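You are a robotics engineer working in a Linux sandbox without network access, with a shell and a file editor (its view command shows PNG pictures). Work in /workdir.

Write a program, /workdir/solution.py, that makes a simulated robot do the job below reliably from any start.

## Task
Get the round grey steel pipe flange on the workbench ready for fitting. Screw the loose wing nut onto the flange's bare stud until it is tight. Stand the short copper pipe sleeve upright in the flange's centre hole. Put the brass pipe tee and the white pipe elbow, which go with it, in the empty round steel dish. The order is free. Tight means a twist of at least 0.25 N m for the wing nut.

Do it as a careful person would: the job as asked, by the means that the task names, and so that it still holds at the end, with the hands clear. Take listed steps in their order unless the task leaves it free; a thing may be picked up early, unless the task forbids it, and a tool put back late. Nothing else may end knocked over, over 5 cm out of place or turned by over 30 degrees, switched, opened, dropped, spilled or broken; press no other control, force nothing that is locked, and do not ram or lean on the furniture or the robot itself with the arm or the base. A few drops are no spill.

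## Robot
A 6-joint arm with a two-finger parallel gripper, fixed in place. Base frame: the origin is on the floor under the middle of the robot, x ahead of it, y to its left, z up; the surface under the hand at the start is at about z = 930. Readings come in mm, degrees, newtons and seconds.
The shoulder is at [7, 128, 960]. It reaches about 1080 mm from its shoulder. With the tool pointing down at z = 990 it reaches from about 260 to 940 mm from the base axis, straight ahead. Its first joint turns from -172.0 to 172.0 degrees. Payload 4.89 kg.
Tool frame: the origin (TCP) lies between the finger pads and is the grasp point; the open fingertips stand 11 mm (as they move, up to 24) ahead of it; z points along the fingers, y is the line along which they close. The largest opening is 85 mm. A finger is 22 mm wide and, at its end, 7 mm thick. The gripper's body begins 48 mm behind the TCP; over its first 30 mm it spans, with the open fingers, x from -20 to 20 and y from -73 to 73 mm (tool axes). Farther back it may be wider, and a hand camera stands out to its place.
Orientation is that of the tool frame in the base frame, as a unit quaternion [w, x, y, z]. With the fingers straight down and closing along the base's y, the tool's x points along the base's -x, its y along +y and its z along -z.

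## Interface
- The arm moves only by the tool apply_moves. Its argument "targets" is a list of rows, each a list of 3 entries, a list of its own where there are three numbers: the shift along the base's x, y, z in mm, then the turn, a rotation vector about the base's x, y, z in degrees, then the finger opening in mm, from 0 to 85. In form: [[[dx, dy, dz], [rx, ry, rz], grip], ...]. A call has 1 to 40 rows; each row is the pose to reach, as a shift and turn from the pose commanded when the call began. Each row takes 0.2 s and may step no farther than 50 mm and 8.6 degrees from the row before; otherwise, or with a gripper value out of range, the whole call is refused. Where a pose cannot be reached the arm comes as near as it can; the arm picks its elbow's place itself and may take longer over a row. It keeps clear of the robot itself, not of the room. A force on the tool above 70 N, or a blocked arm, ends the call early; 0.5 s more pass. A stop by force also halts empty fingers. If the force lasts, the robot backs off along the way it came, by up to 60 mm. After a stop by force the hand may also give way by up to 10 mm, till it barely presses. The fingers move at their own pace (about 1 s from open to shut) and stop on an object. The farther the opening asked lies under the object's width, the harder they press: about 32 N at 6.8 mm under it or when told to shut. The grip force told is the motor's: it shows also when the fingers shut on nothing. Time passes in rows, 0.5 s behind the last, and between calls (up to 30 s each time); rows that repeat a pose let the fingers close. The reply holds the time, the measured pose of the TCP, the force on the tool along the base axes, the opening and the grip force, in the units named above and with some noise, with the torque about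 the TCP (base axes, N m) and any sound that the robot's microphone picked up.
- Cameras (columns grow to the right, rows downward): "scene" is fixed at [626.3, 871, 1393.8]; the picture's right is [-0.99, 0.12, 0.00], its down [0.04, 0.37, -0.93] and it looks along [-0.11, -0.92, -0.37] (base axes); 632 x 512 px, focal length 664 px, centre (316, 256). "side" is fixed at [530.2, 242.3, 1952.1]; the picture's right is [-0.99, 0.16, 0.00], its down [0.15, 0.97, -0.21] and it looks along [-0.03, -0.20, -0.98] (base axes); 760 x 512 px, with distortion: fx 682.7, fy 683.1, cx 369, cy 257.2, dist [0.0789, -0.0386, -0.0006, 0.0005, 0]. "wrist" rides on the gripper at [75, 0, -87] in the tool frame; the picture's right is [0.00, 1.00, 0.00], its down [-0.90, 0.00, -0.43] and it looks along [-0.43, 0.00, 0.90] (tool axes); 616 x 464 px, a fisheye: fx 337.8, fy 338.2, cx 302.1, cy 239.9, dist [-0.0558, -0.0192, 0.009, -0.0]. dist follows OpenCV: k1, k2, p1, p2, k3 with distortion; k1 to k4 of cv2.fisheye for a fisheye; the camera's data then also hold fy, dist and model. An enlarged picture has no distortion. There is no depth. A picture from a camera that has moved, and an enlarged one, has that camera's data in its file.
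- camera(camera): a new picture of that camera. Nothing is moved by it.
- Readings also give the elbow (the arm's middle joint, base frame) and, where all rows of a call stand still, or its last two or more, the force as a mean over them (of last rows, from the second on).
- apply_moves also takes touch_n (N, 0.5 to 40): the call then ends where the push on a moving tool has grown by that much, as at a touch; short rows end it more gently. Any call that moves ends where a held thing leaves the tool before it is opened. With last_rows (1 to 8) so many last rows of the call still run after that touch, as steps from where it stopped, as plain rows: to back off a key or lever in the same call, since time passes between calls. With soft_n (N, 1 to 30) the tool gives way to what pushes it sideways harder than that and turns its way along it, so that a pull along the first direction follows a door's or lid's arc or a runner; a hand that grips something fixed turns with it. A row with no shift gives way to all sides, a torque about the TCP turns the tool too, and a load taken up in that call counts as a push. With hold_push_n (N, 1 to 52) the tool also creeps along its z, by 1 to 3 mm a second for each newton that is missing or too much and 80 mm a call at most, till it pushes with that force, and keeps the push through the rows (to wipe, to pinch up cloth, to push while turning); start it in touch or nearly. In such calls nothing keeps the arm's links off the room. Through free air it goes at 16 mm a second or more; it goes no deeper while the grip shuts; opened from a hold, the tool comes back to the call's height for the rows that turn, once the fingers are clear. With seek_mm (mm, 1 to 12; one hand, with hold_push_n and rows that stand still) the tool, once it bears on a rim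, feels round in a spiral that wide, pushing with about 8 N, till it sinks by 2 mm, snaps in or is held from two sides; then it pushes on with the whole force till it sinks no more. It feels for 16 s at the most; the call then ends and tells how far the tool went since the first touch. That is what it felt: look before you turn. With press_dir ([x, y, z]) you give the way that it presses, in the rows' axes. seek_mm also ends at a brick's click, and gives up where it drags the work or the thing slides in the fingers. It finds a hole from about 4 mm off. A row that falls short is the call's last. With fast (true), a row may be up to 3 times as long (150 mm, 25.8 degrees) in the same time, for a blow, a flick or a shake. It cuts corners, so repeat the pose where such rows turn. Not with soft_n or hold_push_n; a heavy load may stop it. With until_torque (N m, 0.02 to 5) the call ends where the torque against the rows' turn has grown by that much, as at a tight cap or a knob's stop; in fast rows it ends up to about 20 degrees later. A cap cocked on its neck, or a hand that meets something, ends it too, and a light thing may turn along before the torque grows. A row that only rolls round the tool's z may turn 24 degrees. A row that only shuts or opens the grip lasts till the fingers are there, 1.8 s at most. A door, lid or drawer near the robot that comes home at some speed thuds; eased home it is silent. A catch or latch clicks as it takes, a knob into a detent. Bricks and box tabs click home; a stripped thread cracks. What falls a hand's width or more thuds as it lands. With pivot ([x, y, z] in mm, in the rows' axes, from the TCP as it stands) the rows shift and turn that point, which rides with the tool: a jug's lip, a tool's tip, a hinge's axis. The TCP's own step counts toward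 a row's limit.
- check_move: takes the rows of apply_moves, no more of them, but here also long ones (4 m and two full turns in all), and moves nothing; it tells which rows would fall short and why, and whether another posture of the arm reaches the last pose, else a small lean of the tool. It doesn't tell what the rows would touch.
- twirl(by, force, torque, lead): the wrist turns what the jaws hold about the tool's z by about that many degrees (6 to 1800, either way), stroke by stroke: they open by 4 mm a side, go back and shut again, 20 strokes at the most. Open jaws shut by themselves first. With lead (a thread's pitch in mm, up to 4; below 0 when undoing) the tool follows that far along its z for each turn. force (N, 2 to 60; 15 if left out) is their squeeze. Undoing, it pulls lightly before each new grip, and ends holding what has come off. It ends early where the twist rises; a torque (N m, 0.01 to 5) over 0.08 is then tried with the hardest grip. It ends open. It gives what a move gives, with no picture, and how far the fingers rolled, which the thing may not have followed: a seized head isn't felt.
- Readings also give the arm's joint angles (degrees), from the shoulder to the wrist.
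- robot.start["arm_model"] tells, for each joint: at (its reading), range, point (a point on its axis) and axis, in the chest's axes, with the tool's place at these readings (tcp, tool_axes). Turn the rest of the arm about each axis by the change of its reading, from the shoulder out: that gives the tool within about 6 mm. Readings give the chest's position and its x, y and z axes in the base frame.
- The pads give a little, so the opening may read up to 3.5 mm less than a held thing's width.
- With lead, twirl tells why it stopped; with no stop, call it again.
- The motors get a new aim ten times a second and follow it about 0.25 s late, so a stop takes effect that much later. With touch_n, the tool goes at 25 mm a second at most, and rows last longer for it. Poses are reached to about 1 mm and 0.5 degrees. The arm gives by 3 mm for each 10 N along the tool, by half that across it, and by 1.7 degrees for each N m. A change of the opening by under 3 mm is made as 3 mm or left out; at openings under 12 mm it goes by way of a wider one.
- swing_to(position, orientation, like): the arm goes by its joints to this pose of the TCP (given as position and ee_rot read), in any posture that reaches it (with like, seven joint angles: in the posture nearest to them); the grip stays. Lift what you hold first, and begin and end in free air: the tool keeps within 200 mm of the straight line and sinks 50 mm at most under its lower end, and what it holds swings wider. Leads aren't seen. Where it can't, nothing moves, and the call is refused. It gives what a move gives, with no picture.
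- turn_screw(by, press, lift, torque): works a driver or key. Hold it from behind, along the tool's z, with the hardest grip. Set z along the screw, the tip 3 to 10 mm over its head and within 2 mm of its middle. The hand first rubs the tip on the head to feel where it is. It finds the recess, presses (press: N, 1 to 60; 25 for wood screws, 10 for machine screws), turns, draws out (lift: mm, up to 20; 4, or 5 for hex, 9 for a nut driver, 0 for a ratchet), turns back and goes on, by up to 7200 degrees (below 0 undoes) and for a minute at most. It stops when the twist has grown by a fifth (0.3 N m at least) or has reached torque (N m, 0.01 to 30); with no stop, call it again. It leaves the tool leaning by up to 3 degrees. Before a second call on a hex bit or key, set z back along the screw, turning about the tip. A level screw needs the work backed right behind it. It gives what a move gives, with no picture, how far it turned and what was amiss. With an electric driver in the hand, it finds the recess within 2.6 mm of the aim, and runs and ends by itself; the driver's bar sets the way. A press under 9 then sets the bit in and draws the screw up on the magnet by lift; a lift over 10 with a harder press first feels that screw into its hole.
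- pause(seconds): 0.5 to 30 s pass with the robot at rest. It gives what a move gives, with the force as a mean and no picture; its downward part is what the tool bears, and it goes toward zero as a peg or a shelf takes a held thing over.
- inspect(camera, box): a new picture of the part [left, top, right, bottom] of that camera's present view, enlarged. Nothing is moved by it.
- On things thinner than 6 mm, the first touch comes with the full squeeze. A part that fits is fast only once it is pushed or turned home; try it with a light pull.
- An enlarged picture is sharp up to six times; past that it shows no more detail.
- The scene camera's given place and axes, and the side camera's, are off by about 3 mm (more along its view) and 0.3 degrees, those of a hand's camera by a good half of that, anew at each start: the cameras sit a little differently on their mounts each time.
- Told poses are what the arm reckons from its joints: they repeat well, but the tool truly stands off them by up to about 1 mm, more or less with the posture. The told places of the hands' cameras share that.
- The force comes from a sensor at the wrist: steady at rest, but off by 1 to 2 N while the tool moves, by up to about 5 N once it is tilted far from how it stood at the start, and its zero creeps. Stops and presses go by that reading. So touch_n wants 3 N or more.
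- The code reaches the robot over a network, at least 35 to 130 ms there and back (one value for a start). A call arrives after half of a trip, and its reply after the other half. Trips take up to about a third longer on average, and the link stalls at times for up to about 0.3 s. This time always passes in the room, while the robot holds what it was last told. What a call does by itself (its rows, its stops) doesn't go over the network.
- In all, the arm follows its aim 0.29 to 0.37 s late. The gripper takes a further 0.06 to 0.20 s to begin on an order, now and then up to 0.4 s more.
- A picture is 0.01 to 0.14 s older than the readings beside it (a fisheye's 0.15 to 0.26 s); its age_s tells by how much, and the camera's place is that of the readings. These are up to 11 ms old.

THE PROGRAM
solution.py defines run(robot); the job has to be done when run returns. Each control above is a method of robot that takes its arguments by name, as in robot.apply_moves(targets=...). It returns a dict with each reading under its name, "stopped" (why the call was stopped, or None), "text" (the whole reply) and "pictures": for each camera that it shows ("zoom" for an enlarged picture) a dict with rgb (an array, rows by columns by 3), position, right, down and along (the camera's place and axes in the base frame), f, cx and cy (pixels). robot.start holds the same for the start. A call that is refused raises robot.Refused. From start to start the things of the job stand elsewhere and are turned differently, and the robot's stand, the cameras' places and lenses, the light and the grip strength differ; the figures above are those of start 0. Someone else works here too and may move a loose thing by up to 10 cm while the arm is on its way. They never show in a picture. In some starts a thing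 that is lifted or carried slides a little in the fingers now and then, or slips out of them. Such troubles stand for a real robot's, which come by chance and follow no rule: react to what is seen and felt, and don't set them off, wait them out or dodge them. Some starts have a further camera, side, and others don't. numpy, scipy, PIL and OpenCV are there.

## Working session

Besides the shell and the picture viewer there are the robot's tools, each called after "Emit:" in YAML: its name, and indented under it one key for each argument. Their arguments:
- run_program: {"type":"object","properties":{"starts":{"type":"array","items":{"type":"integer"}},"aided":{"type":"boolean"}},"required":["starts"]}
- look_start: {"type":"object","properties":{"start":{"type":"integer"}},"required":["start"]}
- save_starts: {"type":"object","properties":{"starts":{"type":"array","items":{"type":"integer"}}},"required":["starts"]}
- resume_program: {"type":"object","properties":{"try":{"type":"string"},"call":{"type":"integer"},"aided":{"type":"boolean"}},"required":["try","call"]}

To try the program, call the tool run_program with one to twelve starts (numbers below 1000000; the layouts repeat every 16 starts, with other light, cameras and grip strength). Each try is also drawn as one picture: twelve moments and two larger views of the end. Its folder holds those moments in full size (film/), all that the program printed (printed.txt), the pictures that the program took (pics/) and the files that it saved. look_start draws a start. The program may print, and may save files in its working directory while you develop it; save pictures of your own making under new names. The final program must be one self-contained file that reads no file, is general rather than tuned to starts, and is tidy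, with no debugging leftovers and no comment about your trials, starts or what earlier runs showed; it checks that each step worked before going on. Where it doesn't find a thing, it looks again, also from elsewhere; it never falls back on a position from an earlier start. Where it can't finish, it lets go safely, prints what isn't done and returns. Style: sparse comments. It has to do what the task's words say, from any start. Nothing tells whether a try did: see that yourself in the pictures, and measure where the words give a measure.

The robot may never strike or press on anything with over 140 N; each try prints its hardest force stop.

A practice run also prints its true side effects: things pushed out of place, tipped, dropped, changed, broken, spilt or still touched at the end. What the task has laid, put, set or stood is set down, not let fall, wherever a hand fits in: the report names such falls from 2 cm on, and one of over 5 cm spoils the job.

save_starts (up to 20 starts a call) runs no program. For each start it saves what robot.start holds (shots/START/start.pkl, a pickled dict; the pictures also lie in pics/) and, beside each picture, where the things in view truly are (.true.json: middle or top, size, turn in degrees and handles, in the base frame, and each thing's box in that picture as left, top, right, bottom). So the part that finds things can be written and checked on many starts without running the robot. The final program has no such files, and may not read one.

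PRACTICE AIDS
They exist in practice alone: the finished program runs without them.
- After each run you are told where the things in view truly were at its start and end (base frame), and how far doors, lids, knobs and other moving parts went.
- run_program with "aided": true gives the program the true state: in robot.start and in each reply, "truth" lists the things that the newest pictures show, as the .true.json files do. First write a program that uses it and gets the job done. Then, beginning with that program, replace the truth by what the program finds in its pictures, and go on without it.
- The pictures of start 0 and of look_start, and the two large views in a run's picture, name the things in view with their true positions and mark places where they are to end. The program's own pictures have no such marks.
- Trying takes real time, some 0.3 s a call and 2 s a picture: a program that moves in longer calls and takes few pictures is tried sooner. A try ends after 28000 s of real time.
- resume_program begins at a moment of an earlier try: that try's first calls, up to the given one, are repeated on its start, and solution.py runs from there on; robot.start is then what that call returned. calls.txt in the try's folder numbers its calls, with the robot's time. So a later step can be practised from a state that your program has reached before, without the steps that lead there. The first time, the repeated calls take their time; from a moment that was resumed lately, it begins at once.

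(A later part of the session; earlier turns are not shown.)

Emit:
run_program:
  starts: [4321,7774,52019,90008]
  aided: false

```text
start 4321: the program ran to its end; ended at 411 s after 217 calls; force stops 0; side effects: none; picture: runs/036_start4321/film.png
truly, at the start (base frame, mm): steel flange middle [691.0, 163.0, 950.0], turned -162.0 degrees; copper coupling middle [433.0, 180.0, 940.0], turned 22.0 degrees; plastic elbow middle [388.0, 79.0, 940.0], turned -144.0 degrees; parts dish middle [860.0, 20.0, 946.0], turned 180.0 degrees; brass tee middle [404.0, 412.0, 938.0], turned -160.0 degrees; drafting lamp post middle [387.0, -220.0, 1198.0], turned to 0.0 degrees (shut -60.0, open 60.0); drafting lamp switch middle [375.0, -172.0, 960.0], turned to -0.0 degrees (shut 0.0, open 50.0); joint compound pail bail middle [575.0, -493.0, 1177.0], turned to -0.0 degrees (shut 0.0, open 248.0)
truly, at the end (base frame, mm): steel flange middle [691.0, 163.0, 950.0], turned -162.0 degrees; copper coupling middle [691.0, 163.0, 940.0], turned 41.0 degrees; plastic elbow middle [860.0, 1.0, 944.0], turned 136.0 degrees; parts dish middle [860.0, 20.0, 946.0], turned 180.0 degrees; brass tee middle [866.0, 35.0, 942.0], turned -133.0 degrees; bulb tester plug middle [1001.0, 200.0, 1168.0], turned -90.0 degrees; wing nut middle [725.0, 174.0, 955.0], turned -162.0 degrees; light bulb middle [960.0, 80.0, 989.0], turned 180.0 degrees; wing nut middle [656.0, 152.0, 955.0], turned -162.0 degrees; bulb tester cord middle [970.0, 206.0, 1012.0]; bulb tester switch middle [789.0, 280.0, 958.0], turned to -0.0 degrees (shut 0.0, open 50.0); bulb tester middle [860.0, 280.0, 986.0], turned -90.0 degrees; water pump pliers middle [699.0, -51.0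, 938.0], turned -120.0 degrees; bulb stand middle [960.0, 80.0, 952.0], turned 180.0 degrees; lid middle [900.0, -160.0, 1064.0], turned -100.0 degrees; lid middle [1000.0, -130.0, 1064.0], turned -100.0 degrees
truly, parts that move: drafting lamp post turns from -60 (shut) to 60 (open) degrees: 0 at the start, 0 to 0 on the way, 0 at the end; drafting lamp switch turns from 0 (shut) to 50 (open) degrees: -0 at the start, -0 to -0 on the way, -0 at the end; joint compound pail bail turns from 0 (shut) to 248 (open) degrees: -0 at the start, -0 to -0 on the way, -0 at the end; bulb tester switch turns from 0 (shut) to 50 (open) degrees: -0 at the start, -0 to -0 on the way, -0 at the end; right wood screw slides from 0 (shut) to 20 (open) mm: 0 at the start, 0 to 0 on the way, 0 at the end; middle wood screw slides from 0 (shut) to 20 (open) mm: 0 at the start, 0 to 0 on the way, 0 at the end; left wood screw slides from 0 (shut) to 20 (open) mm: 0 at the start, 0 to 0 on the way, 0 at the end; cordless screwdriver bit turns from 0 (shut) to 360 (open) degrees: -0 at the start, -0 to -0 on the way, -0 at the end
All done.

start 7774: the program ran to its end; ended at 442 s after 224 calls; force stops 0; side effects: none; picture: runs/036_start7774/film.png
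truly, at the start (base frame, mm): steel flange middle [641.0, 186.0, 950.0], turned 102.0 degrees; copper coupling middle [734.0, 269.0, 940.0], turned -42.0 degrees; plastic elbow middle [457.0, 60.0, 940.0], turned -10.0 degrees; parts dish middle [860.0, 20.0, 946.0], turned 180.0 degrees; brass tee middle [381.0, 346.0, 938.0], turned -146.0 degrees; drafting lamp post middle [387.0, -220.0, 1198.0], turned to 0.0 degrees (shut -60.0, open 60.0); drafting lamp switch middle [375.0, -172.0, 960.0], turned to -0.0 degrees (shut 0.0, open 50.0); joint compound pail bail middle [575.0, -493.0, 1177.0], turned to -0.0 degrees (shut 0.0, open 248.0); water pump pliers middle [699.0, -51.0, 938.0], turned -120.0 degrees
truly, at the end (base frame, mm): steel flange middle [641.0, 186.0, 950.0], turned 102.0 degrees; copper coupling middle [641.0, 186.0, 940.0], turned -127.0 degrees; plastic elbow middle [860.0, 38.0, 944.0], turned -46.0 degrees; parts dish middle [859.0, 19.0, 946.0], turned 180.0 degrees; brass tee middle [852.0, 4.0, 942.0], turned 52.0 degrees; wing nut middle [634.0, 221.0, 955.0], turned 102.0 degrees; wing nut middle [648.0, 151.0, 956.0], turned 106.0 degrees; bulb tester switch middle [789.0, 280.0, 958.0], turned to -0.0 degrees (shut 0.0, open 50.0); bulb tester middle [860.0, 280.0, 986.0], turned -90.0 degrees; cross-head screwdriver middle [680.0, 460.0, 942.0], turned -85.0 degrees; bulb tester plug middle [1001.0, 200.0, 1168.0], turned -90.0 degrees; bulb tester cord middle [970.0, 206.0, 1012.0]; water pump pliers middle [699.0, -51.0, 938.0], turned -120.0 degrees; light bulb middle [960.0, 80.0, 989.0], turned 180.0 degrees
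truly, parts that move: drafting lamp post turns from -60 (shut) to 60 (open) degrees: 0 at the start, 0 to 0 on the way, 0 at the end; drafting lamp switch turns from 0 (shut) to 50 (open) degrees: -0 at the start, -0 to -0 on the way, -0 at the end; joint compound pail bail turns from 0 (shut) to 248 (open) degrees: -0 at the start, -0 to -0 on the way, -0 at the end; bulb tester switch turns from 0 (shut) to 50 (open) degrees: -0 at the start, -0 to -0 on the way, -0 at the end; right wood screw slides from 0 (shut) to 20 (open) mm: 0 at the start, 0 to 0 on the way, 0 at the end; middle wood screw slides from 0 (shut) to 20 (open) mm: 0 at the start, 0 to 0 on the way, 0 at the end; left wood screw slides from 0 (shut) to 20 (open) mm: 0 at the start, 0 to 0 on the way, 0 at the end; cordless screwdriver bit turns from 0 (shut) to 360 (open) degrees: -0 at the start, -0 to -0 on the way, -0 at the end
All done.

start 52019: the program ran to its end; ended at 421 s after 219 calls; force stops 0; side effects: none; picture: runs/036_start52019/film.png
truly, at the start (base frame, mm): steel flange middle [637.0, 249.0, 950.0], turned -120.0 degrees; copper coupling middle [527.0, 345.0, 940.0], turned -98.0 degrees; plastic elbow middle [421.0, 103.0, 940.0], turned 105.0 degrees; parts dish middle [810.0, 20.0, 946.0], turned -180.0 degrees; brass tee middle [435.0, 496.0, 938.0], turned 70.0 degrees; wing nut middle [490.0, 250.0, 940.0], turned -180.0 degrees; wing nut middle [619.0, 218.0, 955.0], turned -120.0 degrees
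truly, at the end (base frame, mm): steel flange middle [637.0, 249.0, 950.0], turned -120.0 degrees; copper coupling middle [637.0, 249.0, 940.0], turned -49.0 degrees; plastic elbow middle [809.0, 1.0, 944.0], turned 136.0 degrees; parts dish middle [810.0, 20.0, 946.0], turned -180.0 degrees; brass tee middle [800.0, 37.0, 946.0], turned 120.0 degrees; wing nut middle [655.0, 280.0, 955.0], turned -121.0 degrees; wing nut middle [619.0, 218.0, 955.0], turned -120.0 degrees; bulb tester switch middle [738.0, 280.0, 958.0], turned to -0.0 degrees (shut 0.0, open 50.0); bulb tester middle [810.0, 280.0, 986.0], turned -90.0 degrees; bulb tester plug middle [951.0, 200.0, 1168.0], turned -90.0 degrees; bench light switch middle [939.0, 400.0, 1234.0], turned to -0.0 degrees (shut 0.0, open 50.0); cross-head screwdriver middle [630.0, 460.0, 942.0], turned -85.0 degrees; bulb tester cord middle [919.0, 206.0, 1012.0]; light bulb middle [910.0, 80.0, 989.0], turned 180.0 degrees; water pump pliers middle [649.0, -51.0, 938.0], turned -120.0 degrees; bulb stand middle [910.0, 80.0, 952.0], turned -180.0 degrees
truly, parts that move: drafting lamp post turns from -60 (shut) to 60 (open) degrees: 0 at the start, 0 to 0 on the way, 0 at the end; drafting lamp switch turns from 0 (shut) to 50 (open) degrees: -0 at the start, -0 to -0 on the way, -0 at the end; bulb tester switch turns from 0 (shut) to 50 (open) degrees: -0 at the start, -0 to -0 on the way, -0 at the end; right wood screw slides from 0 (shut) to 20 (open) mm: 0 at the start, 0 to 0 on the way, 0 at the end; middle wood screw slides from 0 (shut) to 20 (open) mm: 0 at the start, 0 to 0 on the way, 0 at the end; left wood screw slides from 0 (shut) to 20 (open) mm: 0 at the start, 0 to 0 on the way, 0 at the end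; cordless screwdriver bit turns from 0 (shut) to 360 (open) degrees: -0 at the start, -0 to -0 on the way, -0 at the end; cordless screwdriver trigger slides from 0 (shut) to 4 (open) mm: -0 at the start, -0 to -0 on the way, -0 at the end
All done.

start 90008: the program ran to its end; ended at 408 s after 217 calls; force stops 0; side effects: none; picture: runs/036_start90008/film.png
truly, at the start (base frame, mm): steel flange middle [478.0, 205.0, 950.0], turned 79.0 degrees; copper coupling middle [719.0, 329.0, 940.0], turned -89.0 degrees; plastic elbow middle [619.0, 256.0, 940.0], turned -87.0 degrees; parts dish middle [860.0, 70.0, 946.0], turned 180.0 degrees; brass tee middle [613.0, 359.0, 938.0], turned -103.0 degrees; wing nut middle [485.0, 240.0, 955.0], turned 79.0 degrees; wing nut middle [540.0, 300.0, 940.0], turned 180.0 degrees
truly, at the end (base frame, mm): steel flange middle [479.0, 205.0, 950.0], turned 78.0 degrees; copper coupling middle [478.0, 203.0, 940.0], turned -16.0 degrees; plastic elbow middle [858.0, 88.0, 944.0], turned -40.0 degrees; parts dish middle [859.0, 69.0, 946.0], turned -179.0 degrees; brass tee middle [855.0, 52.0, 942.0], turned 58.0 degrees; wing nut middle [486.0, 240.0, 955.0], turned 78.0 degrees; wing nut middle [471.0, 169.0, 955.0], turned 78.0 degrees; bulb tester switch middle [789.0, 330.0, 958.0], turned to -0.0 degrees (shut 0.0, open 50.0); water pump pliers middle [699.0, -1.0, 938.0], turned -120.0 degrees; cross-head screwdriver middle [680.0, 510.0, 942.0], turned -85.0 degrees; bulb tester middle [860.0, 330.0, 986.0], turned -90.0 degrees
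truly, parts that move: drafting lamp post turns from -60 (shut) to 60 (open) degrees: 0 at the start, 0 to 0 on the way, 0 at the end; drafting lamp switch turns from 0 (shut) to 50 (open) degrees: -0 at the start, -0 to -0 on the way, -0 at the end; bulb tester switch turns from 0 (shut) to 50 (open) degrees: -0 at the start, -0 to -0 on the way, -0 at the end; right wood screw slides from 0 (shut) to 20 (open) mm: 0 at the start, 0 to 0 on the way, 0 at the end; middle wood screw slides from 0 (shut) to 20 (open) mm: 0 at the start, 0 to 0 on the way, 0 at the end; left wood screw slides from 0 (shut) to 20 (open) mm: 0 at the start, 0 to 0 on the way, 0 at the end; cordless screwdriver bit turns from 0 (shut) to 360 (open) degrees: -0 at the start, -0 to -0 on the way, -0 at the end; cordless screwdriver trigger slides from 0 (shut) to 4 (open) mm: -0 at the start, -0 to -0 on the way, -0 at the end
All done.
```

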